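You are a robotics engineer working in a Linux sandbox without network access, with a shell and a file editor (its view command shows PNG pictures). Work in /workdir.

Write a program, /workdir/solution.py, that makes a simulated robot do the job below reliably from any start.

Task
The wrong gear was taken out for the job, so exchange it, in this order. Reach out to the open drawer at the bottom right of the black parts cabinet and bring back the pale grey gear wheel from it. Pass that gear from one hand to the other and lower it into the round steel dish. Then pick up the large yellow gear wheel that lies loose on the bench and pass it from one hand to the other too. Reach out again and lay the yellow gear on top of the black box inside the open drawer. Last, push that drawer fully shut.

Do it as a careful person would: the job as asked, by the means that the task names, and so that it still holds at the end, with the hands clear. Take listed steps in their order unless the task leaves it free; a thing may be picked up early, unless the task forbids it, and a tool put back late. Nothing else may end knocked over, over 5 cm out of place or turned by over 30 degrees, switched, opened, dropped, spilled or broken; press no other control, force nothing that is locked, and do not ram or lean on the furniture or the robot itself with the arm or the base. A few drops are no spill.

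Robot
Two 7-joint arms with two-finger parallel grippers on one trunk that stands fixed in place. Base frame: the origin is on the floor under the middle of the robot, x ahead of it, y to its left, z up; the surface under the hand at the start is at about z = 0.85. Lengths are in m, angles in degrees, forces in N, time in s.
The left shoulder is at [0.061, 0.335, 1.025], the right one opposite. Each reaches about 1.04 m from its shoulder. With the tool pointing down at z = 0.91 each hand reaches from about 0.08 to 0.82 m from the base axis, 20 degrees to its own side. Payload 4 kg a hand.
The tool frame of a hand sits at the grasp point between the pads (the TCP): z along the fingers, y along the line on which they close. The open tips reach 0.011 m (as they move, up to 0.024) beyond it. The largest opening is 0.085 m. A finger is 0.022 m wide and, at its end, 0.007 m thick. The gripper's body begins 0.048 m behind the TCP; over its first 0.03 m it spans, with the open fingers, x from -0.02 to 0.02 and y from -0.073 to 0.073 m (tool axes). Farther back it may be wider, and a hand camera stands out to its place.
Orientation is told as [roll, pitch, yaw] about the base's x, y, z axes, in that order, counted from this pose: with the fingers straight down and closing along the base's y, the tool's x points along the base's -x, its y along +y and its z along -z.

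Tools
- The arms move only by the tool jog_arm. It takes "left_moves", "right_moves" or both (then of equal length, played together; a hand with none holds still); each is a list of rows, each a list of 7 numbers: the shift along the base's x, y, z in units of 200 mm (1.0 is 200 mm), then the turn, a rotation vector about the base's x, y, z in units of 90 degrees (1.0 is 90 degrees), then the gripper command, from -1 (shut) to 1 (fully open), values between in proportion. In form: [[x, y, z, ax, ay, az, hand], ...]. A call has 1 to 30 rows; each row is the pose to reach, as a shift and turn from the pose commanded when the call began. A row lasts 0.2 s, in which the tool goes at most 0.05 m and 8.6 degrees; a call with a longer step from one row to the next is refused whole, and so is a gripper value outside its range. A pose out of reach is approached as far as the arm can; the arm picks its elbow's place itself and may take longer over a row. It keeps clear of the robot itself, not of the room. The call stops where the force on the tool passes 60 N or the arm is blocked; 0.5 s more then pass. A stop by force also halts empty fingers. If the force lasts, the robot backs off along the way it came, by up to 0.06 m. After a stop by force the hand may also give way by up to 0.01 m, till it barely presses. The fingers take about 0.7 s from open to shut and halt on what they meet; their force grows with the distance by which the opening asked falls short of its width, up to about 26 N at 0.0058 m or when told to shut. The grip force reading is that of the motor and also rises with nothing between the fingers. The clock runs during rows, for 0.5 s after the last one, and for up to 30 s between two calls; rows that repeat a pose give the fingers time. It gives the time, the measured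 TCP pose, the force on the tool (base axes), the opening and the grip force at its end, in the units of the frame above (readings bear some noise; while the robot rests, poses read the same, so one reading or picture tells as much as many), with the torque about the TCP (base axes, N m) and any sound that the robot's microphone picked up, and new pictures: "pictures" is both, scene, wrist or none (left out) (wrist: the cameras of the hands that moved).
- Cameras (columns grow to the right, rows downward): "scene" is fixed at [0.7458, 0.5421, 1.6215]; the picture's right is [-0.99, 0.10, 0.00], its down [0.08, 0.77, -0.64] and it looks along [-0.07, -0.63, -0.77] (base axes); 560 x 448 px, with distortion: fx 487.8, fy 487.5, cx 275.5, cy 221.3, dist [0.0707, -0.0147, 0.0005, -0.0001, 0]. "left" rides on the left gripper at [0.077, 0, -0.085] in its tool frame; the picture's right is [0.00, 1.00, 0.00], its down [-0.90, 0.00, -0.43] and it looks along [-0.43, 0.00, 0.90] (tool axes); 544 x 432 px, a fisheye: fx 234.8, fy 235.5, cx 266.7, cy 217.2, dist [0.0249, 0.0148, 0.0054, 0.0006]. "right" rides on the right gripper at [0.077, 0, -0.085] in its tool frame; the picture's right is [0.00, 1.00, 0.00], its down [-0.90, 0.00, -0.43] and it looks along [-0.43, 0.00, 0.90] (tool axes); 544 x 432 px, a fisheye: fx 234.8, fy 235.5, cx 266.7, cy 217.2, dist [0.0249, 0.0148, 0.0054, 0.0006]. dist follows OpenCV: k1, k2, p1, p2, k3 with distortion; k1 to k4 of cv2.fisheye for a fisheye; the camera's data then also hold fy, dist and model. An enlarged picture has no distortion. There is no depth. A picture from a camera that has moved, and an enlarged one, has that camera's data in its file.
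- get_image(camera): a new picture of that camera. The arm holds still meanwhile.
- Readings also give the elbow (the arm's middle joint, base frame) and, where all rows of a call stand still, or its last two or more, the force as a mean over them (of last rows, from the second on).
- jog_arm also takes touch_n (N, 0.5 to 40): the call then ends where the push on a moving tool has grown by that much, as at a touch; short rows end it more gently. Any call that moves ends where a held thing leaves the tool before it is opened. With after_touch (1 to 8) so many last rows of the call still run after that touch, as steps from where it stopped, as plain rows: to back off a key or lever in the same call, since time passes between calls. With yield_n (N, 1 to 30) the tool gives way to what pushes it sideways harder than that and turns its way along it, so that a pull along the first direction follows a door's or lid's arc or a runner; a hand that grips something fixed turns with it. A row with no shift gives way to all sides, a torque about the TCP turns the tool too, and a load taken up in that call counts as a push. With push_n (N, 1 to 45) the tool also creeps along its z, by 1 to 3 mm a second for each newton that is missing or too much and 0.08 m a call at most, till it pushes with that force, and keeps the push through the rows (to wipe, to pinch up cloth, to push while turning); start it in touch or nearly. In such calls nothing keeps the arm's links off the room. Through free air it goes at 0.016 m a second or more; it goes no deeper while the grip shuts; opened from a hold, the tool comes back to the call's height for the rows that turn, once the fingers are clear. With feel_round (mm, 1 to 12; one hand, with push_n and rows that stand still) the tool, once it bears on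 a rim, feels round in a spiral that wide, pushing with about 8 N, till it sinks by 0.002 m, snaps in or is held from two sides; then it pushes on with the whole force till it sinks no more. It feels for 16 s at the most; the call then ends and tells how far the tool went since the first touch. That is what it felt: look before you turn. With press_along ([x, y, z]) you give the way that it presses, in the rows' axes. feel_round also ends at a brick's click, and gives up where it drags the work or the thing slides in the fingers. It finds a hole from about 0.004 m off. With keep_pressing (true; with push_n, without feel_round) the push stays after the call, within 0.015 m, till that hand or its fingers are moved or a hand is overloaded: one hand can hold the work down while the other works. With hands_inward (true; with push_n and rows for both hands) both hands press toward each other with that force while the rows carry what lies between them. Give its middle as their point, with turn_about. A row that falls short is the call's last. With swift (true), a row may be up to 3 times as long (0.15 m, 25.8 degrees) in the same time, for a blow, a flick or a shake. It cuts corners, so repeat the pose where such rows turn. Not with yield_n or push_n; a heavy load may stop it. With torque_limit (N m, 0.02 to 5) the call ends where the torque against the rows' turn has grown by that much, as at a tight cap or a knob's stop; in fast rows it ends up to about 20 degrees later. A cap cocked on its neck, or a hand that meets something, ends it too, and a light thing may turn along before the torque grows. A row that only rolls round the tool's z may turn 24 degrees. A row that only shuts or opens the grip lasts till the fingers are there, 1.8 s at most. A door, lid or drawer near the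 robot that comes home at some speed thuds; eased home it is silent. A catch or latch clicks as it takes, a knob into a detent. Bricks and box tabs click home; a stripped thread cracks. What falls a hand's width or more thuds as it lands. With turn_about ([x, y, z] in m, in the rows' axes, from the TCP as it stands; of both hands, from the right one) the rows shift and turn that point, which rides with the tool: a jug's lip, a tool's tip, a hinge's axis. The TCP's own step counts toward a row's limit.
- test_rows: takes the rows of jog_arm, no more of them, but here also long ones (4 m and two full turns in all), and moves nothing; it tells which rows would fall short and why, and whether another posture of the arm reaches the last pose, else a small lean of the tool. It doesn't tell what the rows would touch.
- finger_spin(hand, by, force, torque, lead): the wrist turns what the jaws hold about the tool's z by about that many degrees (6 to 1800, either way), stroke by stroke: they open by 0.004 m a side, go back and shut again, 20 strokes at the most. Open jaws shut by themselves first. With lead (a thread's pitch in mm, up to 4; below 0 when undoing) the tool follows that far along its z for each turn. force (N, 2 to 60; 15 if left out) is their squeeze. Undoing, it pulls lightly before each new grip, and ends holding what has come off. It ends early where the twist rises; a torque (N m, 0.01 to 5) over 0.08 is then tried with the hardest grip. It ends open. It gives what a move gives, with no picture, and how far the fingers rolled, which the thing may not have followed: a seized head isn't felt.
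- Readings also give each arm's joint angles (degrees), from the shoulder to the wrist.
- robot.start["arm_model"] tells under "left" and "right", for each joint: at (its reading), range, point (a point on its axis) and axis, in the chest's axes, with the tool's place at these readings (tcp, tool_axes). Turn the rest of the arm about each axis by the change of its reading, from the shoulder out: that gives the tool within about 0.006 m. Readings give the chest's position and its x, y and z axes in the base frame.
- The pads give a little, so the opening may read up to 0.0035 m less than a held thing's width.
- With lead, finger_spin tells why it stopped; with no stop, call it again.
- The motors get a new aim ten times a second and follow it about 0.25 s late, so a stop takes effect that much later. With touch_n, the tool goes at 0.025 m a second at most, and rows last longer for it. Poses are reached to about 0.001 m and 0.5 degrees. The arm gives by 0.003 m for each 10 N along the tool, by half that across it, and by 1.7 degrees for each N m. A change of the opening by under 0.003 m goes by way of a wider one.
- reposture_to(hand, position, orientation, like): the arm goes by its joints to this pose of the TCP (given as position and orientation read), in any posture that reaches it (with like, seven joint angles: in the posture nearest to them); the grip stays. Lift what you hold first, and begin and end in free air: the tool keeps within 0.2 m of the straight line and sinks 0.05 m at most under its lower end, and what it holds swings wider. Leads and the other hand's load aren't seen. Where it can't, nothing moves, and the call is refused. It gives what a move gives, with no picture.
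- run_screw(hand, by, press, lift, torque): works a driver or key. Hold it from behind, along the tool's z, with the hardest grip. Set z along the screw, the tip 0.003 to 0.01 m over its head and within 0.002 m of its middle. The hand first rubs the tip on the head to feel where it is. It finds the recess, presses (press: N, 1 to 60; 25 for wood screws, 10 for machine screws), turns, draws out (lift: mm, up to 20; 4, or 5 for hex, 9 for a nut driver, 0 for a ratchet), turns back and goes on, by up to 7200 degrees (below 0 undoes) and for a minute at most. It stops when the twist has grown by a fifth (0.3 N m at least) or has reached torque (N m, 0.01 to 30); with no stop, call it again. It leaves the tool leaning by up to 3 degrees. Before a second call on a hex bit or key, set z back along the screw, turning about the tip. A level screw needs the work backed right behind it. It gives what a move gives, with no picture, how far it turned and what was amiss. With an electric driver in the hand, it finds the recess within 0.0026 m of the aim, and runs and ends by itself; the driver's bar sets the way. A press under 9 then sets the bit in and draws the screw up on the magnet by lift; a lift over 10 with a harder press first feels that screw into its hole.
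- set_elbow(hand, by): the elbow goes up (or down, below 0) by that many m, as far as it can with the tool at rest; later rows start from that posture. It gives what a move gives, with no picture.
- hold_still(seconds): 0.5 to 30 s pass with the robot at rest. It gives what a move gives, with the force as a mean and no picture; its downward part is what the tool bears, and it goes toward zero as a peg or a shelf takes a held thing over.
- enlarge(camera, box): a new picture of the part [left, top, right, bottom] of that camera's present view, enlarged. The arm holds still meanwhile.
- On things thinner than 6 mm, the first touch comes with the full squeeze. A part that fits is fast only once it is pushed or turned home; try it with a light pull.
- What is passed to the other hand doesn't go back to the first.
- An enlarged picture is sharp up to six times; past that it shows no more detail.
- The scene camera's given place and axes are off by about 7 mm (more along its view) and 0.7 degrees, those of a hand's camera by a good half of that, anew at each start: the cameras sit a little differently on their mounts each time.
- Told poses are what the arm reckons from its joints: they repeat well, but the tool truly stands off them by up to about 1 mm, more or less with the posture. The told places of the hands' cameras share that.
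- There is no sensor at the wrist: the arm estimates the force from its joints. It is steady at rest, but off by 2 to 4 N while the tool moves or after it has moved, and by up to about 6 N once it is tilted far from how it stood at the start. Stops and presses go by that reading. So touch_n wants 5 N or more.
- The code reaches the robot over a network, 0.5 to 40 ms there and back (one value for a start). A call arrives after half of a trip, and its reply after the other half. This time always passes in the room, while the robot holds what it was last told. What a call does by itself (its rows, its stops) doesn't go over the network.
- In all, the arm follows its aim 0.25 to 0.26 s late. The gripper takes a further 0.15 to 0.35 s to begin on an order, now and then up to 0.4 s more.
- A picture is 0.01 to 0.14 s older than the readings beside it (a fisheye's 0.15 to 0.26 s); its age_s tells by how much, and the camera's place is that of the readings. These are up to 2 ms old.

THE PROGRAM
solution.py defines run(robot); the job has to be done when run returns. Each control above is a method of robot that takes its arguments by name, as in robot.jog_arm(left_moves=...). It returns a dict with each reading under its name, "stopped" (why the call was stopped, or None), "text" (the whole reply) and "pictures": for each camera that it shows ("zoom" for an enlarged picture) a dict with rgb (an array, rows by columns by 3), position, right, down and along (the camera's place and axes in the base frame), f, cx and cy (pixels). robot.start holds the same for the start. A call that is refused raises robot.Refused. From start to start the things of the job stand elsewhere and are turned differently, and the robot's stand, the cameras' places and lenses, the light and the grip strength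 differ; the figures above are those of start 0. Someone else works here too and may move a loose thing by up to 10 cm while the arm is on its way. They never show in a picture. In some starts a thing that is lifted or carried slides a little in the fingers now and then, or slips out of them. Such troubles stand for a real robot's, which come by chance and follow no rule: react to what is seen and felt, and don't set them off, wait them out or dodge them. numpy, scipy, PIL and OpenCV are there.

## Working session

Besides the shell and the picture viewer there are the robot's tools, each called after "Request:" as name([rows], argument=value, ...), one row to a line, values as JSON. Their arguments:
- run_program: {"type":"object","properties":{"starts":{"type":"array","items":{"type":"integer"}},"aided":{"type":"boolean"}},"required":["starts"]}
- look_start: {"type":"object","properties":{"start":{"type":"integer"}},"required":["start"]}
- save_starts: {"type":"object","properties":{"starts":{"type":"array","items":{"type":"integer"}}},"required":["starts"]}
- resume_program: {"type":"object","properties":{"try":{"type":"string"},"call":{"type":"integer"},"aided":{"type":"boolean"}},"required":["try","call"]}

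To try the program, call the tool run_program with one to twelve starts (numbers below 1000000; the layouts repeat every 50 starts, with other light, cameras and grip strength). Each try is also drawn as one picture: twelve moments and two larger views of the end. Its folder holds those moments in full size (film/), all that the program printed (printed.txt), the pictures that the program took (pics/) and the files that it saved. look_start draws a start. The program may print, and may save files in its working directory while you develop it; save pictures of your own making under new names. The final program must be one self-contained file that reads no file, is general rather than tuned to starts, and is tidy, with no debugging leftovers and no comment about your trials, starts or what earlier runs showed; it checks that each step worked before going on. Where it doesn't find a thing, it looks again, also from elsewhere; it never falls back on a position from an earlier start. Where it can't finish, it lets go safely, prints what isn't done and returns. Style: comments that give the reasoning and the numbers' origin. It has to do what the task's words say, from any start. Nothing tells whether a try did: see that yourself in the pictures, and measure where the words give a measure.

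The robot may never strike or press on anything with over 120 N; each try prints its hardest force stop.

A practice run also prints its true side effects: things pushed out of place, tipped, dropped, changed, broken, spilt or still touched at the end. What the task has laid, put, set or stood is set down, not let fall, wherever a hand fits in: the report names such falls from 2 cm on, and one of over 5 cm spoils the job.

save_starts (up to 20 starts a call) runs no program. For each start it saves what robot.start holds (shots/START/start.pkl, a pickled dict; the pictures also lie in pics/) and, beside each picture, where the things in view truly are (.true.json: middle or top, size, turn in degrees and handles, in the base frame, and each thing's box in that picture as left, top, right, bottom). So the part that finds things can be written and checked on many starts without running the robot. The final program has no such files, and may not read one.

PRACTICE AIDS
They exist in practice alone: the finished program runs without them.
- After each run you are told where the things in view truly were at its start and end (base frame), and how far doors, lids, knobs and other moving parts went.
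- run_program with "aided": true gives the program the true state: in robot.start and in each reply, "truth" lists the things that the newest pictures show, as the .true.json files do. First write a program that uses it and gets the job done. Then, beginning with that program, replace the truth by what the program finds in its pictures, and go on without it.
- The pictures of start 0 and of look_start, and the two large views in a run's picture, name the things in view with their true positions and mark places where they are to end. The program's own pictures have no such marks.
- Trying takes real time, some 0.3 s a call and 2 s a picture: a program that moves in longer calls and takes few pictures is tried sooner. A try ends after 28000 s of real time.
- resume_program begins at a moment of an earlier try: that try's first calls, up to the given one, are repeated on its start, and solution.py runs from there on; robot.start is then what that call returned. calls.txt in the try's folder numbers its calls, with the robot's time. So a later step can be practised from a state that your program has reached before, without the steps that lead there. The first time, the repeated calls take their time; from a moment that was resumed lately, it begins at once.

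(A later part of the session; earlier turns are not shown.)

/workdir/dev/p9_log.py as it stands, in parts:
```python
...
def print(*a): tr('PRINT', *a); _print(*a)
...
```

Request:
run_program(starts=[30,31,32,33,34,35,36,37,38,39])

```text
start 30: the program ran to its end; ended at 142 s after 78 calls; force stops 0; side effects: none; picture: runs/025_start30/film.png
truly, at the start (base frame, m): large gear wheel middle [0.773, -0.031, 0.903], turned -90.0 degrees; parts dish middle [0.267, 0.376, 0.867], turned 81.0 degrees; large gear wheel middle [0.656, -0.091, 0.855], turned -128.0 degrees; project box middle [0.777, -0.029, 0.886], turned -90.0 degrees; bottom-row far-right drawer middle [0.803, -0.029, 0.889], slid to 0.115 (shut 0.0, open 0.118); sweep button middle [0.487, 0.508, 0.883], slid to -0.0 (shut 0.0, open 0.003); battery pack middle [0.541, 0.512, 0.896], turned -90.0 degrees; relay middle [0.86, -0.07, 1.11], turned -90.0 degrees; servo tester switch middle [0.487, 0.544, 0.882], turned to -12.0 degrees (shut -12.0, open 12.0); servo horn middle [0.549, 0.578, 0.921], turned to -0.0 degrees (shut -92.0, open 92.0); servo tester middle [0.515, 0.55, 0.884], turned -90.0 degrees
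truly, at the end (base frame, m): large gear wheel middle [0.788, 0.046, 0.874], turned -179.0 degrees; parts dish middle [0.267, 0.376, 0.867], turned 81.0 degrees; large gear wheel middle [0.656, -0.091, 0.855], turned -128.0 degrees; project box middle [0.778, -0.028, 0.886], turned -90.0 degrees; bottom-row far-right drawer middle [0.804, -0.029, 0.889], slid to 0.1147 (shut 0.0, open 0.118); servo tester switch middle [0.487, 0.544, 0.882], turned to -12.0 degrees (shut -12.0, open 12.0); servo angle dial middle [0.491, 0.588, 0.889], turned to -0.0 degrees (shut -90.0, open 90.0); sweep button middle [0.487, 0.508, 0.883], slid to -0.0 (shut 0.0, open 0.003); servo tester middle [0.515, 0.55, 0.884], turned -90.0 degrees; servo horn middle [0.549, 0.578, 0.921], turned to -0.0 degrees (shut -92.0, open 92.0); battery pack middle [0.541, 0.512, 0.896], turned -90.0 degrees; practice board middle [0.52, 0.69, 0.858], turned -86.0 degrees; jumper wire middle [0.479, 0.751, 0.852], turned -55.0 degrees; flux brush middle [0.488, 0.825, 0.866], turned -32.0 degrees; jumper wire middle [0.52, 0.779, 0.852], turned -15.0 degrees; three-way terminal block middle [0.578, 0.715, 0.857], turned -62.0 degrees
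truly, parts that move: bottom-row far-right drawer slides from 0 (shut) to 118 (open) mm: 115 at the start, 114.7 to 115 on the way, 114.7 at the end; sweep button slides from 0 (shut) to 3 (open) mm: -0 at the start, -0 to -0 on the way, -0 at the end; servo tester switch turns from -12 (shut) to 12 (open) degrees: -12 at the start, -12 to -12 on the way, -12 at the end; servo horn turns from -92 (shut) to 92 (open) degrees: -0 at the start, -0 to -0 on the way, -0 at the end; servo angle dial turns from -90 (shut) to 90 (open) degrees: -0 at the start, -0 to -0 on the way, -0 at the end; fifth-lowest-row far-right drawer slides from 0 (shut) to 118 (open) mm: 4 at the start, 4 to 4 on the way, 4 at the end; fourth-lowest-row far-right drawer slides from 0 (shut) to 118 (open) mm: 0 at the start, 0 to 0 on the way, 0 at the end; fifth-lowest-row fourth-from-left drawer slides from 0 (shut) to 118 (open) mm: 0 at the start, 0 to 0 on the way, 0 at the end
Looking again: the grey gear slipped from the right hand.
Stopped: the right hand can't reach the grey gear. Not done: grey gear into the dish; yellow gear on to the box; drawer shut.

start 31: the program ran to its end; ended at 562 s after 343 calls; force stops 0; side effects: none; picture: runs/025_start31/film.png
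truly, at the start (base frame, m): large gear wheel middle [0.823, -0.081, 0.903], turned -90.0 degrees; parts dish middle [0.301, 0.12, 0.867], turned 132.0 degrees; large gear wheel middle [0.604, -0.373, 0.855], turned -92.0 degrees; project box middle [0.827, -0.079, 0.886], turned -90.0 degrees; bottom-row far-right drawer middle [0.853, -0.079, 0.889], slid to 0.115 (shut 0.0, open 0.118); sweep button middle [0.537, 0.458, 0.883], slid to -0.0 (shut 0.0, open 0.003)
truly, at the end (base frame, m): large gear wheel middle [0.303, 0.119, 0.859], turned -124.0 degrees; parts dish middle [0.301, 0.12, 0.867], turned 132.0 degrees; large gear wheel middle [0.94, -0.079, 0.903], turned -102.0 degrees; project box middle [0.941, -0.079, 0.886], turned -90.0 degrees; bottom-row far-right drawer middle [0.969, -0.079, 0.889], slid to 0.0 (shut 0.0, open 0.118); servo angle dial middle [0.541, 0.538, 0.889], turned to -0.0 degrees (shut -90.0, open 90.0); servo tester switch middle [0.537, 0.494, 0.882], turned to -12.0 degrees (shut -12.0, open 12.0); sweep button middle [0.537, 0.458, 0.883], slid to -0.0 (shut 0.0, open 0.003); servo tester middle [0.565, 0.5, 0.884], turned -90.0 degrees; servo horn middle [0.599, 0.528, 0.921], turned to -0.0 degrees (shut -92.0, open 92.0); practice board middle [0.57, 0.64, 0.858], turned -86.0 degrees; battery pack middle [0.591, 0.462, 0.896], turned -90.0 degrees; flux brush middle [0.538, 0.775, 0.866], turned -32.0 degrees; jumper wire middle [0.57, 0.729, 0.852], turned -15.0 degrees; alcohol dispenser dish middle [0.55, 0.85, 0.95], slid to -0.0 (shut 0.0, open 0.007); three-way terminal block middle [0.628, 0.665, 0.857], turned -62.0 degrees
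truly, parts that move: bottom-row far-right drawer slides from 0 (shut) to 118 (open) mm: 115 at the start, -0 to 115 on the way, 0 at the end; sweep button slides from 0 (shut) to 3 (open) mm: -0 at the start, -0 to -0 on the way, -0 at the end; servo tester switch turns from -12 (shut) to 12 (open) degrees: -12 at the start, -12 to -12 on the way, -12 at the end; servo horn turns from -92 (shut) to 92 (open) degrees: -0 at the start, -0 to -0 on the way, -0 at the end; servo angle dial turns from -90 (shut) to 90 (open) degrees: -0 at the start, -0 to -0 on the way, -0 at the end; alcohol dispenser dish slides from 0 (shut) to 7 (open) mm: -0 at the start, -0 to -0 on the way, -0 at the end; fourth-lowest-row far-right drawer slides from 0 (shut) to 118 (open) mm: 0 at the start, 0 to 0 on the way, 0 at the end; fifth-lowest-row far-right drawer slides from 0 (shut) to 118 (open) mm: 4 at the start, 4 to 4 on the way, 4 at the end
Looking again: the grey gear slipped from the left hand.
Looking again: the yellow gear slipped from the left hand.
Looking again: the yellow gear has moved.
Looking again: the yellow gear slipped from the left hand.
The gears are exchanged and the drawer is shut.

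start 32: the program ran to its end; ended at 342 s after 196 calls; force stops 0; side effects: none; picture: runs/025_start32/film.png
truly, at the start (base frame, m): large gear wheel middle [0.823, 0.019, 0.903], turned -90.0 degrees; parts dish middle [0.596, 0.156, 0.867], turned 65.0 degrees; large gear wheel middle [0.636, -0.125, 0.855], turned -125.0 degrees; project box middle [0.827, 0.021, 0.886], turned -90.0 degrees; bottom-row far-right drawer middle [0.853, 0.021, 0.889], slid to 0.115 (shut 0.0, open 0.118)
truly, at the end (base frame, m): large gear wheel middle [0.597, 0.156, 0.859], turned 0.0 degrees; parts dish middle [0.596, 0.156, 0.867], turned 65.0 degrees; large gear wheel middle [0.947, 0.022, 0.903], turned -35.0 degrees; project box middle [0.941, 0.021, 0.886], turned -90.0 degrees; bottom-row far-right drawer middle [0.968, 0.021, 0.889], slid to -0.0 (shut 0.0, open 0.118); sweep button middle [0.537, 0.558, 0.883], slid to -0.0 (shut 0.0, open 0.003); servo tester switch middle [0.537, 0.594, 0.882], turned to -12.0 degrees (shut -12.0, open 12.0); servo angle dial middle [0.541, 0.638, 0.889], turned to -0.0 degrees (shut -90.0, open 90.0); servo tester middle [0.565, 0.6, 0.884], turned -90.0 degrees; battery pack middle [0.591, 0.562, 0.896], turned -90.0 degrees; servo horn middle [0.599, 0.628, 0.921], turned to -0.0 degrees (shut -92.0, open 92.0); practice board middle [0.57, 0.74, 0.858], turned -86.0 degrees
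truly, parts that move: bottom-row far-right drawer slides from 0 (shut) to 118 (open) mm: 115 at the start, -0 to 115 on the way, -0 at the end; sweep button slides from 0 (shut) to 3 (open) mm: -0 at the start, -0 to -0 on the way, -0 at the end; servo tester switch turns from -12 (shut) to 12 (open) degrees: -12 at the start, -12 to -12 on the way, -12 at the end; servo angle dial turns from -90 (shut) to 90 (open) degrees: -0 at the start, -0 to -0 on the way, -0 at the end; servo horn turns from -92 (shut) to 92 (open) degrees: -0 at the start, -0 to -0 on the way, -0 at the end; fifth-lowest-row far-right drawer slides from 0 (shut) to 118 (open) mm: 4 at the start, 4 to 4 on the way, 4 at the end; fourth-lowest-row far-right drawer slides from 0 (shut) to 118 (open) mm: 0 at the start, 0 to 0 on the way, 0 at the end; motors drawer slides from 0 (shut) to 118 (open) mm: 0 at the start, 0 to 0 on the way, 0 at the end
The gears are exchanged and the drawer is shut.

start 33: the program ran to its end; ended at 342 s after 213 calls; force stops 0; side effects: none; picture: runs/025_start33/film.png
truly, at the start (base frame, m): large gear wheel middle [0.923, -0.081, 0.903], turned -90.0 degrees; parts dish middle [0.475, 0.309, 0.867], turned -80.0 degrees; large gear wheel middle [0.66, -0.263, 0.855], turned 127.0 degrees; project box middle [0.927, -0.079, 0.886], turned -90.0 degrees; bottom-row far-right drawer middle [0.953, -0.079, 0.889], slid to 0.115 (shut 0.0, open 0.118); sweep button middle [0.637, 0.458, 0.883], slid to -0.0 (shut 0.0, open 0.003); servo tester switch middle [0.637, 0.494, 0.882], turned to -12.0 degrees (shut -12.0, open 12.0); battery pack middle [0.691, 0.462, 0.896], turned -90.0 degrees
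truly, at the end (base frame, m): large gear wheel middle [0.476, 0.309, 0.859], turned -170.0 degrees; parts dish middle [0.475, 0.309, 0.867], turned -80.0 degrees; large gear wheel middle [1.048, -0.082, 0.903], turned 54.0 degrees; project box middle [1.043, -0.082, 0.886], turned -90.0 degrees; bottom-row far-right drawer middle [1.069, -0.079, 0.889], slid to 0.0 (shut 0.0, open 0.118); servo angle dial middle [0.641, 0.538, 0.889], turned to -0.0 degrees (shut -90.0, open 90.0); servo tester switch middle [0.637, 0.494, 0.882], turned to -12.0 degrees (shut -12.0, open 12.0); sweep button middle [0.637, 0.458, 0.883], slid to -0.0 (shut 0.0, open 0.003)
truly, parts that move: bottom-row far-right drawer slides from 0 (shut) to 118 (open) mm: 115 at the start, -0 to 115.5 on the way, 0 at the end; sweep button slides from 0 (shut) to 3 (open) mm: -0 at the start, -0 to -0 on the way, -0 at the end; servo tester switch turns from -12 (shut) to 12 (open) degrees: -12 at the start, -12 to -12 on the way, -12 at the end; servo angle dial turns from -90 (shut) to 90 (open) degrees: -0 at the start, -0 to -0 on the way, -0 at the end; servo horn turns from -92 (shut) to 92 (open) degrees: -0 at the start, -0 to -0 on the way, -0 at the end; fourth-lowest-row far-right drawer slides from 0 (shut) to 118 (open) mm: 0 at the start, 0 to 0 on the way, 0 at the end; fifth-lowest-row far-right drawer slides from 0 (shut) to 118 (open) mm: 4 at the start, 4 to 4 on the way, 4 at the end; third-lowest-row far-right drawer slides from 0 (shut) to 118 (open) mm: 0 at the start, 0 to 0 on the way, 0 at the end
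The gears are exchanged and the drawer is shut.

start 34: the program ran to its end; ended at 365 s after 210 calls; force stops 0; side effects: none; picture: runs/025_start34/film.png
truly, at the start (base frame, m): large gear wheel middle [0.773, 0.019, 0.903], turned -90.0 degrees; parts dish middle [0.242, 0.314, 0.867], turned -81.0 degrees; large gear wheel middle [0.465, -0.045, 0.855], turned -62.0 degrees; project box middle [0.777, 0.021, 0.886], turned -90.0 degrees; bottom-row far-right drawer middle [0.803, 0.021, 0.889], slid to 0.115 (shut 0.0, open 0.118); sweep button middle [0.487, 0.558, 0.883], slid to -0.0 (shut 0.0, open 0.003); battery pack middle [0.541, 0.562, 0.896], turned -90.0 degrees; servo tester switch middle [0.487, 0.594, 0.882], turned to -12.0 degrees (shut -12.0, open 12.0); servo horn middle [0.549, 0.628, 0.921], turned to -0.0 degrees (shut -92.0, open 92.0); servo tester middle [0.515, 0.6, 0.884], turned -90.0 degrees; servo angle dial middle [0.491, 0.638, 0.889], turned to -0.0 degrees (shut -90.0, open 90.0)
truly, at the end (base frame, m): large gear wheel middle [0.243, 0.314, 0.859], turned -170.0 degrees; parts dish middle [0.242, 0.314, 0.867], turned -81.0 degrees; large gear wheel middle [0.891, 0.022, 0.903], turned 35.0 degrees; project box middle [0.891, 0.021, 0.886], turned -90.0 degrees; bottom-row far-right drawer middle [0.918, 0.021, 0.889], slid to -0.0 (shut 0.0, open 0.118); sweep button middle [0.487, 0.558, 0.883], slid to -0.0 (shut 0.0, open 0.003); servo tester switch middle [0.487, 0.594, 0.882], turned to -12.0 degrees (shut -12.0, open 12.0); servo angle dial middle [0.491, 0.638, 0.889], turned to -0.0 degrees (shut -90.0, open 90.0); servo tester middle [0.515, 0.6, 0.884], turned -90.0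 degrees; battery pack middle [0.541, 0.562, 0.896], turned -90.0 degrees; servo horn middle [0.549, 0.628, 0.921], turned to -0.0 degrees (shut -92.0, open 92.0); practice board middle [0.52, 0.74, 0.858], turned -86.0 degrees; jumper wire middle [0.479, 0.801, 0.852], turned -55.0 degrees; jumper wire middle [0.52, 0.829, 0.852], turned -15.0 degrees; three-way terminal block middle [0.578, 0.765, 0.857], turned -62.0 degrees; flux brush middle [0.488, 0.875, 0.866], turned -32.0 degrees
truly, parts that move: bottom-row far-right drawer slides from 0 (shut) to 118 (open) mm: 115 at the start, -0 to 115 on the way, -0 at the end; sweep button slides from 0 (shut) to 3 (open) mm: -0 at the start, -0 to -0 on the way, -0 at the end; servo tester switch turns from -12 (shut) to 12 (open) degrees: -12 at the start, -12 to -12 on the way, -12 at the end; servo horn turns from -92 (shut) to 92 (open) degrees: -0 at the start, -0 to -0 on the way, -0 at the end; servo angle dial turns from -90 (shut) to 90 (open) degrees: -0 at the start, -0 to -0 on the way, -0 at the end; fifth-lowest-row fourth-from-left drawer slides from 0 (shut) to 118 (open) mm: 0 at the start, 0 to 0 on the way, 0 at the end; fourth-lowest-row fourth-from-left drawer slides from 0 (shut) to 118 (open) mm: 0 at the start, 0 to 0 on the way, 0 at the end; fifth-lowest-row third-from-left drawer slides from 0 (shut) to 118 (open) mm: 0 at the start, 0 to 0 on the way, 0 at the end
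Looking again: the yellow gear has moved.
The gears are exchanged and the drawer is shut.

start 35: the program ran to its end; ended at 1897 s after 772 calls; force stops 0; side effects: none; picture: runs/025_start35/film.png
truly, at the start (base frame, m): large gear wheel middle [0.873, -0.031, 0.903], turned -90.0 degrees; parts dish middle [0.351, 0.241, 0.867], turned 106.0 degrees; large gear wheel middle [0.711, -0.259, 0.855], turned 66.0 degrees; project box middle [0.877, -0.029, 0.886], turned -90.0 degrees; bottom-row far-right drawer middle [0.903, -0.029, 0.889], slid to 0.115 (shut 0.0, open 0.118)
truly, at the end (base frame, m): large gear wheel middle [0.352, 0.241, 0.859], turned 11.0 degrees; parts dish middle [0.351, 0.241, 0.867], turned 106.0 degrees; large gear wheel middle [0.995, -0.029, 0.903], turned 156.0 degrees; project box middle [0.991, -0.029, 0.886], turned -90.0 degrees; bottom-row far-right drawer middle [1.018, -0.029, 0.889], slid to -0.0 (shut 0.0, open 0.118); servo tester switch middle [0.587, 0.544, 0.882], turned to -12.0 degrees (shut -12.0, open 12.0); servo angle dial middle [0.591, 0.588, 0.889], turned to -0.0 degrees (shut -90.0, open 90.0); sweep button middle [0.587, 0.508, 0.883], slid to -0.0 (shut 0.0, open 0.003); servo tester middle [0.615, 0.55, 0.884], turned -90.0 degrees; servo horn middle [0.649, 0.578, 0.921], turned to -0.0 degrees (shut -92.0, open 92.0); battery pack middle [0.641, 0.512, 0.896], turned -90.0 degrees; practice board middle [0.62, 0.69, 0.858], turned -86.0 degrees
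truly, parts that move: bottom-row far-right drawer slides from 0 (shut) to 118 (open) mm: 115 at the start, -0 to 115 on the way, -0 at the end; sweep button slides from 0 (shut) to 3 (open) mm: -0 at the start, -0 to -0 on the way, -0 at the end; servo tester switch turns from -12 (shut) to 12 (open) degrees: -12 at the start, -12 to -12 on the way, -12 at the end; servo horn turns from -92 (shut) to 92 (open) degrees: -0 at the start, -0 to -0 on the way, -0 at the end; servo angle dial turns from -90 (shut) to 90 (open) degrees: -0 at the start, -0 to -0 on the way, -0 at the end; fourth-lowest-row far-right drawer slides from 0 (shut) to 118 (open) mm: 0 at the start, 0 to 0 on the way, 0 at the end; fifth-lowest-row far-right drawer slides from 0 (shut) to 118 (open) mm: 4 at the start, 4 to 4 on the way, 4 at the end; third-lowest-row far-right drawer slides from 0 (shut) to 118 (open) mm: 0 at the start, 0 to 0 on the way, 0 at the end
Looking again: the yellow gear has moved.
Looking again: the yellow gear has moved.
Looking again: the yellow gear has moved.
Looking again: the yellow gear has moved.
Looking again: the yellow gear has moved.
Looking again: the yellow gear has moved.
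Looking again: the yellow gear has moved.
The gears are exchanged and the drawer is shut.

start 36: the program ran to its end; ended at 368 s after 215 calls; force stops 0; side effects: none; picture: runs/025_start36/film.png
truly, at the start (base frame, m): large gear wheel middle [0.873, -0.031, 0.903], turned -90.0 degrees; parts dish middle [0.546, 0.203, 0.867], turned -90.0 degrees; large gear wheel middle [0.733, -0.221, 0.855], turned 75.0 degrees; project box middle [0.877, -0.029, 0.886], turned -90.0 degrees; bottom-row far-right drawer middle [0.903, -0.029, 0.889], slid to 0.115 (shut 0.0, open 0.118); sweep button middle [0.587, 0.508, 0.883], slid to -0.0 (shut 0.0, open 0.003)
truly, at the end (base frame, m): large gear wheel middle [0.547, 0.203, 0.859], turned -144.0 degrees; parts dish middle [0.546, 0.203, 0.867], turned -90.0 degrees; large gear wheel middle [0.992, -0.03, 0.903], turned 166.0 degrees; project box middle [0.991, -0.029, 0.886], turned -90.0 degrees; bottom-row far-right drawer middle [1.018, -0.029, 0.889], slid to -0.0 (shut 0.0, open 0.118); servo tester switch middle [0.587, 0.544, 0.882], turned to -12.0 degrees (shut -12.0, open 12.0); servo angle dial middle [0.591, 0.588, 0.889], turned to -0.0 degrees (shut -90.0, open 90.0); sweep button middle [0.587, 0.508, 0.883], slid to -0.0 (shut 0.0, open 0.003); servo tester middle [0.615, 0.55, 0.884], turned -90.0 degrees; servo horn middle [0.649, 0.578, 0.921], turned to -0.0 degrees (shut -92.0, open 92.0); battery pack middle [0.641, 0.512, 0.896], turned -90.0 degrees; jumper wire middle [0.579, 0.751, 0.852], turned -55.0 degrees; practice board middle [0.62, 0.69, 0.858], turned -86.0 degrees
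truly, parts that move: bottom-row far-right drawer slides from 0 (shut) to 118 (open) mm: 115 at the start, -0 to 115 on the way, -0 at the end; sweep button slides from 0 (shut) to 3 (open) mm: -0 at the start, -0 to -0 on the way, -0 at the end; servo tester switch turns from -12 (shut) to 12 (open) degrees: -12 at the start, -12 to -12 on the way, -12 at the end; servo angle dial turns from -90 (shut) to 90 (open) degrees: -0 at the start, -0 to -0 on the way, -0 at the end; servo horn turns from -92 (shut) to 92 (open) degrees: -0 at the start, -0 to -0 on the way, -0 at the end; fourth-lowest-row far-right drawer slides from 0 (shut) to 118 (open) mm: 0 at the start, 0 to 0 on the way, 0 at the end; fifth-lowest-row far-right drawer slides from 0 (shut) to 118 (open) mm: 4 at the start, 4 to 4 on the way, 4 at the end; third-lowest-row far-right drawer slides from 0 (shut) to 118 (open) mm: 0 at the start, 0 to 0 on the way, 0 at the end
Looking again: the grey gear slipped from the left hand.
The gears are exchanged and the drawer is shut.

start 37: the program ran to its end; ended at 430 s after 248 calls; force stops 0; side effects: none; picture: runs/025_start37/film.png
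truly, at the start (base frame, m): large gear wheel middle [0.823, -0.031, 0.903], turned -90.0 degrees; parts dish middle [0.606, 0.308, 0.867], turned -37.0 degrees; large gear wheel middle [0.579, -0.145, 0.855], turned -95.0 degrees; project box middle [0.827, -0.029, 0.886], turned -90.0 degrees; bottom-row far-right drawer middle [0.853, -0.029, 0.889], slid to 0.115 (shut 0.0, open 0.118)
truly, at the end (base frame, m): large gear wheel middle [0.606, 0.308, 0.859], turned 11.0 degrees; parts dish middle [0.606, 0.308, 0.867], turned -37.0 degrees; large gear wheel middle [0.94, -0.03, 0.903], turned 173.0 degrees; project box middle [0.942, -0.03, 0.886], turned -90.0 degrees; bottom-row far-right drawer middle [0.968, -0.029, 0.889], slid to -0.0 (shut 0.0, open 0.118); servo tester switch middle [0.537, 0.544, 0.882], turned to -12.0 degrees (shut -12.0, open 12.0); servo angle dial middle [0.541, 0.588, 0.889], turned to -0.0 degrees (shut -90.0, open 90.0); sweep button middle [0.537, 0.508, 0.883], slid to -0.0 (shut 0.0, open 0.003); servo tester middle [0.565, 0.55, 0.884], turned -90.0 degrees; servo horn middle [0.599, 0.578, 0.921], turned to -0.0 degrees (shut -92.0, open 92.0); battery pack middle [0.591, 0.512, 0.896], turned -90.0 degrees; practice board middle [0.57, 0.69, 0.858], turned -86.0 degrees; flux brush middle [0.538, 0.825, 0.866], turned -32.0 degrees
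truly, parts that move: bottom-row far-right drawer slides from 0 (shut) to 118 (open) mm: 115 at the start, -0 to 115 on the way, -0 at the end; sweep button slides from 0 (shut) to 3 (open) mm: -0 at the start, -0 to -0 on the way, -0 at the end; servo tester switch turns from -12 (shut) to 12 (open) degrees: -12 at the start, -12 to -12 on the way, -12 at the end; servo horn turns from -92 (shut) to 92 (open) degrees: -0 at the start, -0 to -0 on the way, -0 at the end; servo angle dial turns from -90 (shut) to 90 (open) degrees: -0 at the start, -0 to -0 on the way, -0 at the end; fourth-lowest-row far-right drawer slides from 0 (shut) to 118 (open) mm: 0 at the start, 0 to 0 on the way, 0 at the end; fifth-lowest-row far-right drawer slides from 0 (shut) to 118 (open) mm: 4 at the start, 4 to 4 on the way, 4 at the end; third-lowest-row far-right drawer slides from 0 (shut) to 118 (open) mm: 0 at the start, 0 to 0 on the way, 0 at the end
Looking again: the yellow gear slipped from the left hand.
The gears are exchanged and the drawer is shut.

start 38: the program ran to its end; ended at 342 s after 197 calls; force stops 0; side effects: none; picture: runs/025_start38/film.png
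truly, at the start (base frame, m): large gear wheel middle [0.823, 0.019, 0.903], turned -90.0 degrees; parts dish middle [0.434, 0.049, 0.867], turned 145.0 degrees; large gear wheel middle [0.589, -0.051, 0.855], turned 154.0 degrees; project box middle [0.827, 0.021, 0.886], turned -90.0 degrees; bottom-row far-right drawer middle [0.853, 0.021, 0.889], slid to 0.115 (shut 0.0, open 0.118)
truly, at the end (base frame, m): large gear wheel middle [0.435, 0.048, 0.859], turned -180.0 degrees; parts dish middle [0.434, 0.049, 0.867], turned 145.0 degrees; large gear wheel middle [0.943, 0.021, 0.903], turned -118.0 degrees; project box middle [0.941, 0.021, 0.886], turned -90.0 degrees; bottom-row far-right drawer middle [0.968, 0.021, 0.889], slid to -0.0 (shut 0.0, open 0.118); sweep button middle [0.537, 0.558, 0.883], slid to -0.0 (shut 0.0, open 0.003); servo tester switch middle [0.537, 0.594, 0.882], turned to -12.0 degrees (shut -12.0, open 12.0); servo angle dial middle [0.541, 0.638, 0.889], turned to -0.0 degrees (shut -90.0, open 90.0); servo tester middle [0.565, 0.6, 0.884], turned -90.0 degrees; battery pack middle [0.591, 0.562, 0.896], turned -90.0 degrees; servo horn middle [0.599, 0.628, 0.921], turned to -0.0 degrees (shut -92.0, open 92.0); practice board middle [0.57, 0.74, 0.858], turned -86.0 degrees; jumper wire middle [0.529, 0.801, 0.852], turned -55.0 degrees
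truly, parts that move: bottom-row far-right drawer slides from 0 (shut) to 118 (open) mm: 115 at the start, -0 to 115 on the way, -0 at the end; sweep button slides from 0 (shut) to 3 (open) mm: -0 at the start, -0 to -0 on the way, -0 at the end; servo tester switch turns from -12 (shut) to 12 (open) degrees: -12 at the start, -12 to -12 on the way, -12 at the end; servo horn turns from -92 (shut) to 92 (open) degrees: -0 at the start, -0 to -0 on the way, -0 at the end; servo angle dial turns from -90 (shut) to 90 (open) degrees: -0 at the start, -0 to -0 on the way, -0 at the end; fifth-lowest-row far-right drawer slides from 0 (shut) to 118 (open) mm: 4 at the start, 4 to 4 on the way, 4 at the end; fifth-lowest-row seventh-from-left drawer slides from 0 (shut) to 118 (open) mm: 0 at the start, 0 to 0 on the way, 0 at the end; fourth-lowest-row seventh-from-left drawer slides from 0 (shut) to 118 (open) mm: 0 at the start, 0 to 0 on the way, 0 at the end
The gears are exchanged and the drawer is shut.

start 39: the program ran to its end; ended at 368 s after 216 calls; force stops 0; side effects: none; picture: runs/025_start39/film.png
truly, at the start (base frame, m): large gear wheel middle [0.823, -0.031, 0.903], turned -90.0 degrees; parts dish middle [0.455, 0.38, 0.867], turned -130.0 degrees; large gear wheel middle [0.503, -0.074, 0.855], turned -86.0 degrees; project box middle [0.827, -0.029, 0.886], turned -90.0 degrees; bottom-row far-right drawer middle [0.853, -0.029, 0.889], slid to 0.115 (shut 0.0, open 0.118)
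truly, at the end (base frame, m): large gear wheel middle [0.457, 0.381, 0.859], turned 10.0 degrees; parts dish middle [0.455, 0.38, 0.867], turned -130.0 degrees; large gear wheel middle [0.942, -0.027, 0.903], turned -5.0 degrees; project box middle [0.941, -0.029, 0.886], turned -90.0 degrees; bottom-row far-right drawer middle [0.968, -0.029, 0.889], slid to -0.0 (shut 0.0, open 0.118); servo tester switch middle [0.537, 0.544, 0.882], turned to -12.0 degrees (shut -12.0, open 12.0); servo angle dial middle [0.541, 0.588, 0.889], turned to -0.0 degrees (shut -90.0, open 90.0); sweep button middle [0.537, 0.508, 0.883], slid to -0.0 (shut 0.0, open 0.003); servo tester middle [0.565, 0.55, 0.884], turned -90.0 degrees; servo horn middle [0.599, 0.578, 0.921], turned to -0.0 degrees (shut -92.0, open 92.0); battery pack middle [0.591, 0.512, 0.896], turned -90.0 degrees; practice board middle [0.57, 0.69, 0.858], turned -86.0 degrees; flux brush middle [0.538, 0.825, 0.866], turned -32.0 degrees
truly, parts that move: bottom-row far-right drawer slides from 0 (shut) to 118 (open) mm: 115 at the start, -0 to 115.8 on the way, -0 at the end; sweep button slides from 0 (shut) to 3 (open) mm: -0 at the start, -0 to -0 on the way, -0 at the end; servo tester switch turns from -12 (shut) to 12 (open) degrees: -12 at the start, -12 to -12 on the way, -12 at the end; servo horn turns from -92 (shut) to 92 (open) degrees: -0 at the start, -0 to -0 on the way, -0 at the end; servo angle dial turns from -90 (shut) to 90 (open) degrees: -0 at the start, -0 to -0 on the way, -0 at the end; fourth-lowest-row far-right drawer slides from 0 (shut) to 118 (open) mm: 0 at the start, 0 to 0 on the way, 0 at the end; fifth-lowest-row far-right drawer slides from 0 (shut) to 118 (open)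 mm: 4 at the start, 4 to 4 on the way, 4 at the end; third-lowest-row far-right drawer slides from 0 (shut) to 118 (open) mm: 0 at the start, 0 to 0 on the way, 0 at the end
Looking again: the yellow gear slipped from the right hand.
The gears are exchanged and the drawer is shut.
```

```bash
cd /workdir && ls runs/025_start30 runs/025_start30/pics runs/025_start30/film | head -90 && cat runs/025_start30/calls.txt | cut -c1-170 | tail -50
```

```text
runs/025_start30:
calls.txt
film
film.png
pics
printed.txt
solution.py

runs/025_start30/film:
00_0s.png
01_15s.png
02_31s.png
03_52s.png
04_63s.png
05_64s.png
06_75s.png
07_88s.png
08_101s.png
09_118s.png
10_131s.png
11_142s.png

runs/025_start30/pics:
000_left.json
000_left.png
000_right.json
000_right.png
000_scene.json
000_scene.png
008_zoom.json
008_zoom.png
017_zoom.json
017_zoom.png
025_right.json
025_right.png
027_zoom.json
027_zoom.png
029_zoom.json
029_zoom.png
033_zoom.json
033_zoom.png
034_scene.json
034_scene.png
035_scene.json
035_scene.png
036_zoom.json
036_zoom.png
037_scene.json
037_scene.png
038_zoom.json
038_zoom.png
047_zoom.json
047_zoom.png
049_zoom.json
049_zoom.png
053_zoom.json
053_zoom.png
065_zoom.json
065_zoom.png
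078_scene.json
078_scene.png
079_zoom.json
079_zoom.png
080_zoom.json
080_zoom.png
081_zoom.json
081_zoom.png
082_zoom.json
082_zoom.png
083_zoom.json
083_zoom.png
084_zoom.json
084_zoom.png
085_zoom.json
085_zoom.png
086_zoom.json
086_zoom.png
087_zoom.json
087_zoom.png
088_zoom.json
088_zoom.png
089_zoom.json
089_zoom.png
090_zoom.json
090_zoom.png
091_scene.json
091_scene.png
092_zoom.json
092_zoom.png
093_zoom.json
29 63.5 s get_image
30 63.8 s enlarge
31 66.5 s jog_arm
32 69.5 s reposture_to
33 72.5 s reposture_to
34 75.2 s reposture_to
35 77.4 s reposture_to
36 78.5 s hold_still
37 78.5 s enlarge
38 79.7 s hold_still
39 79.8 s enlarge
40 81.7 s jog_arm
41 82.7 s hold_still
42 82.7 s enlarge
43 84.2 s jog_arm
44 85.2 s jog_arm
45 86.6 s jog_arm
46 88.1 s jog_arm
47 88.8 s jog_arm
48 90.5 s jog_arm
49 91.8 s jog_arm
50 93.0 s jog_arm
51 94.1 s hold_still
52 94.1 s enlarge
53 98.8 s jog_arm
54 101.4 s reposture_to
55 103.5 s reposture_to
56 105.8 s reposture_to
57 109.0 s reposture_to
58 110.4 s jog_arm
59 112.4 s reposture_to
60 114.6 s reposture_to
61 118.4 s reposture_to
62 118.4 s get_image
63 118.7 s enlarge
64 119.0 s enlarge
65 119.2 s enlarge
66 119.5 s enlarge
67 119.7 s enlarge
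68 120.0 s enlarge
69 120.2 s enlarge
70 120.4 s enlarge
71 120.7 s enlarge
72 120.9 s enlarge
73 121.2 s enlarge
74 121.5 s enlarge
75 121.8 s get_image
76 121.9 s enlarge
77 131.3 s enlarge
78 141.8 s jog_arm
```

View /workdir/runs/025_start30/film.png

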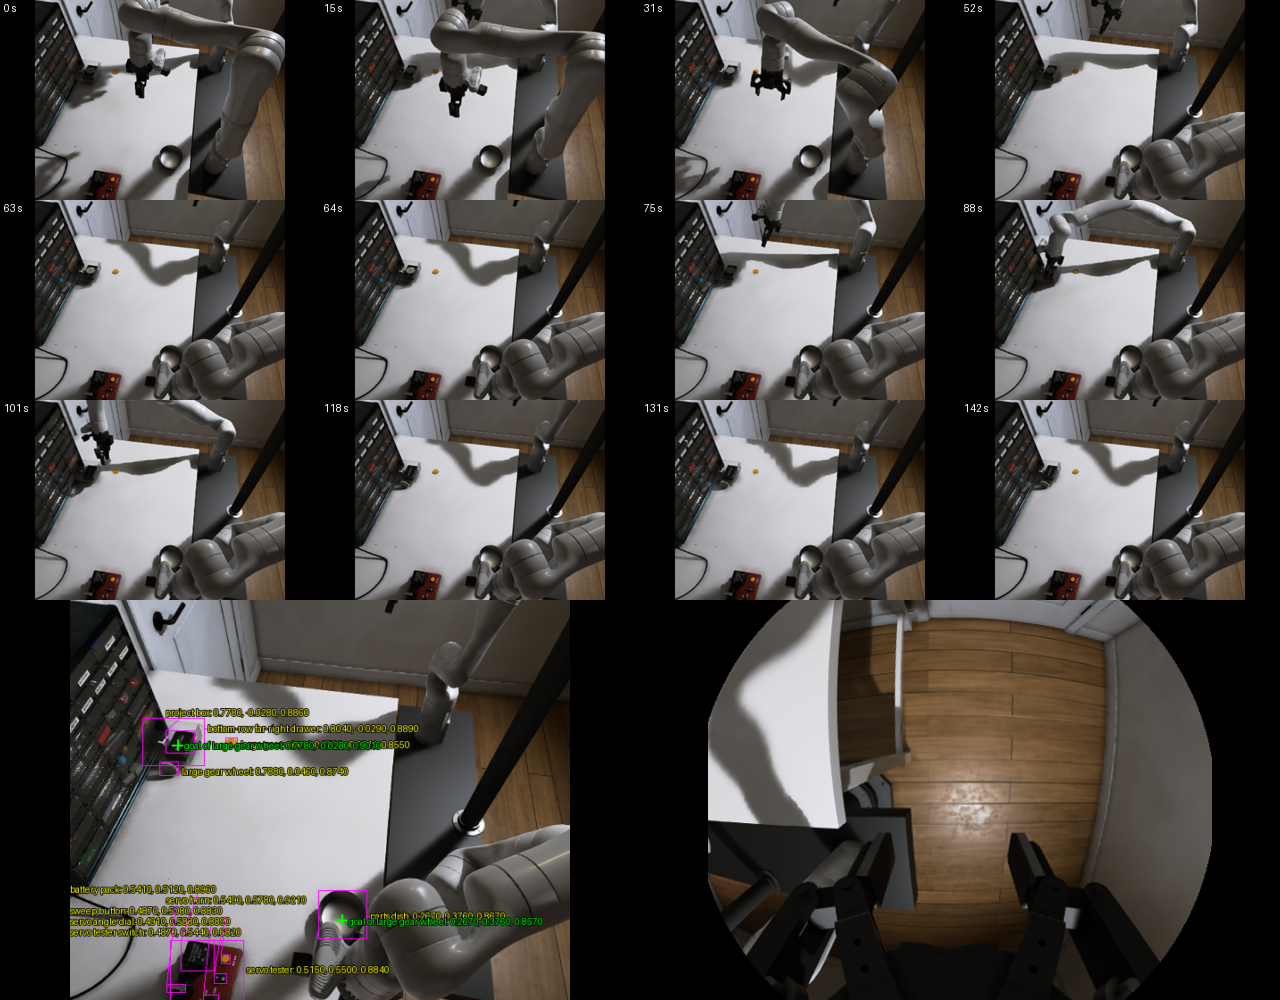

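```bash
cd /workdir && ls runs/025_start30/pics | tail -8 && cat mont.py && python3 - <<'E'
import cv2,numpy as np
ims=[cv2.imread(f'runs/025_start30/pics/{k}_zoom.png') for k in ('053','065','092','093')]
print([i.shape for i in ims])
ims=[cv2.resize(i,(540,432)) for i in ims]
cv2.imwrite('a.png',np.vstack([np.hstack(ims[:2]),np.hstack(ims[2:])]))
E
```

```text
090_zoom.json
090_zoom.png
091_scene.json
091_scene.png
092_zoom.json
092_zoom.png
093_zoom.json
093_zoom.png
import sys
from PIL import Image, ImageDraw
out=sys.argv[1]; n=int(sys.argv[2]); fs=sys.argv[3:]
ims=[Image.open(f).convert('RGB') for f in fs]
w=max(i.width for i in ims); h=max(i.height for i in ims)
W=Image.new('RGB',(w*n,h*((len(ims)+n-1)//n)))
for k,i in enumerate(ims):
    W.paste(i,((k%n)*w,(k//n)*h)); ImageDraw.Draw(W).text(((k%n)*w+3,(k//n)*h+3),'/'.join(fs[k].split('/')[-3:]),fill=(0,255,0))
W.save(out)
[(544, 544, 3), (544, 544, 3), (445, 560, 3), (445, 560, 3)]
```

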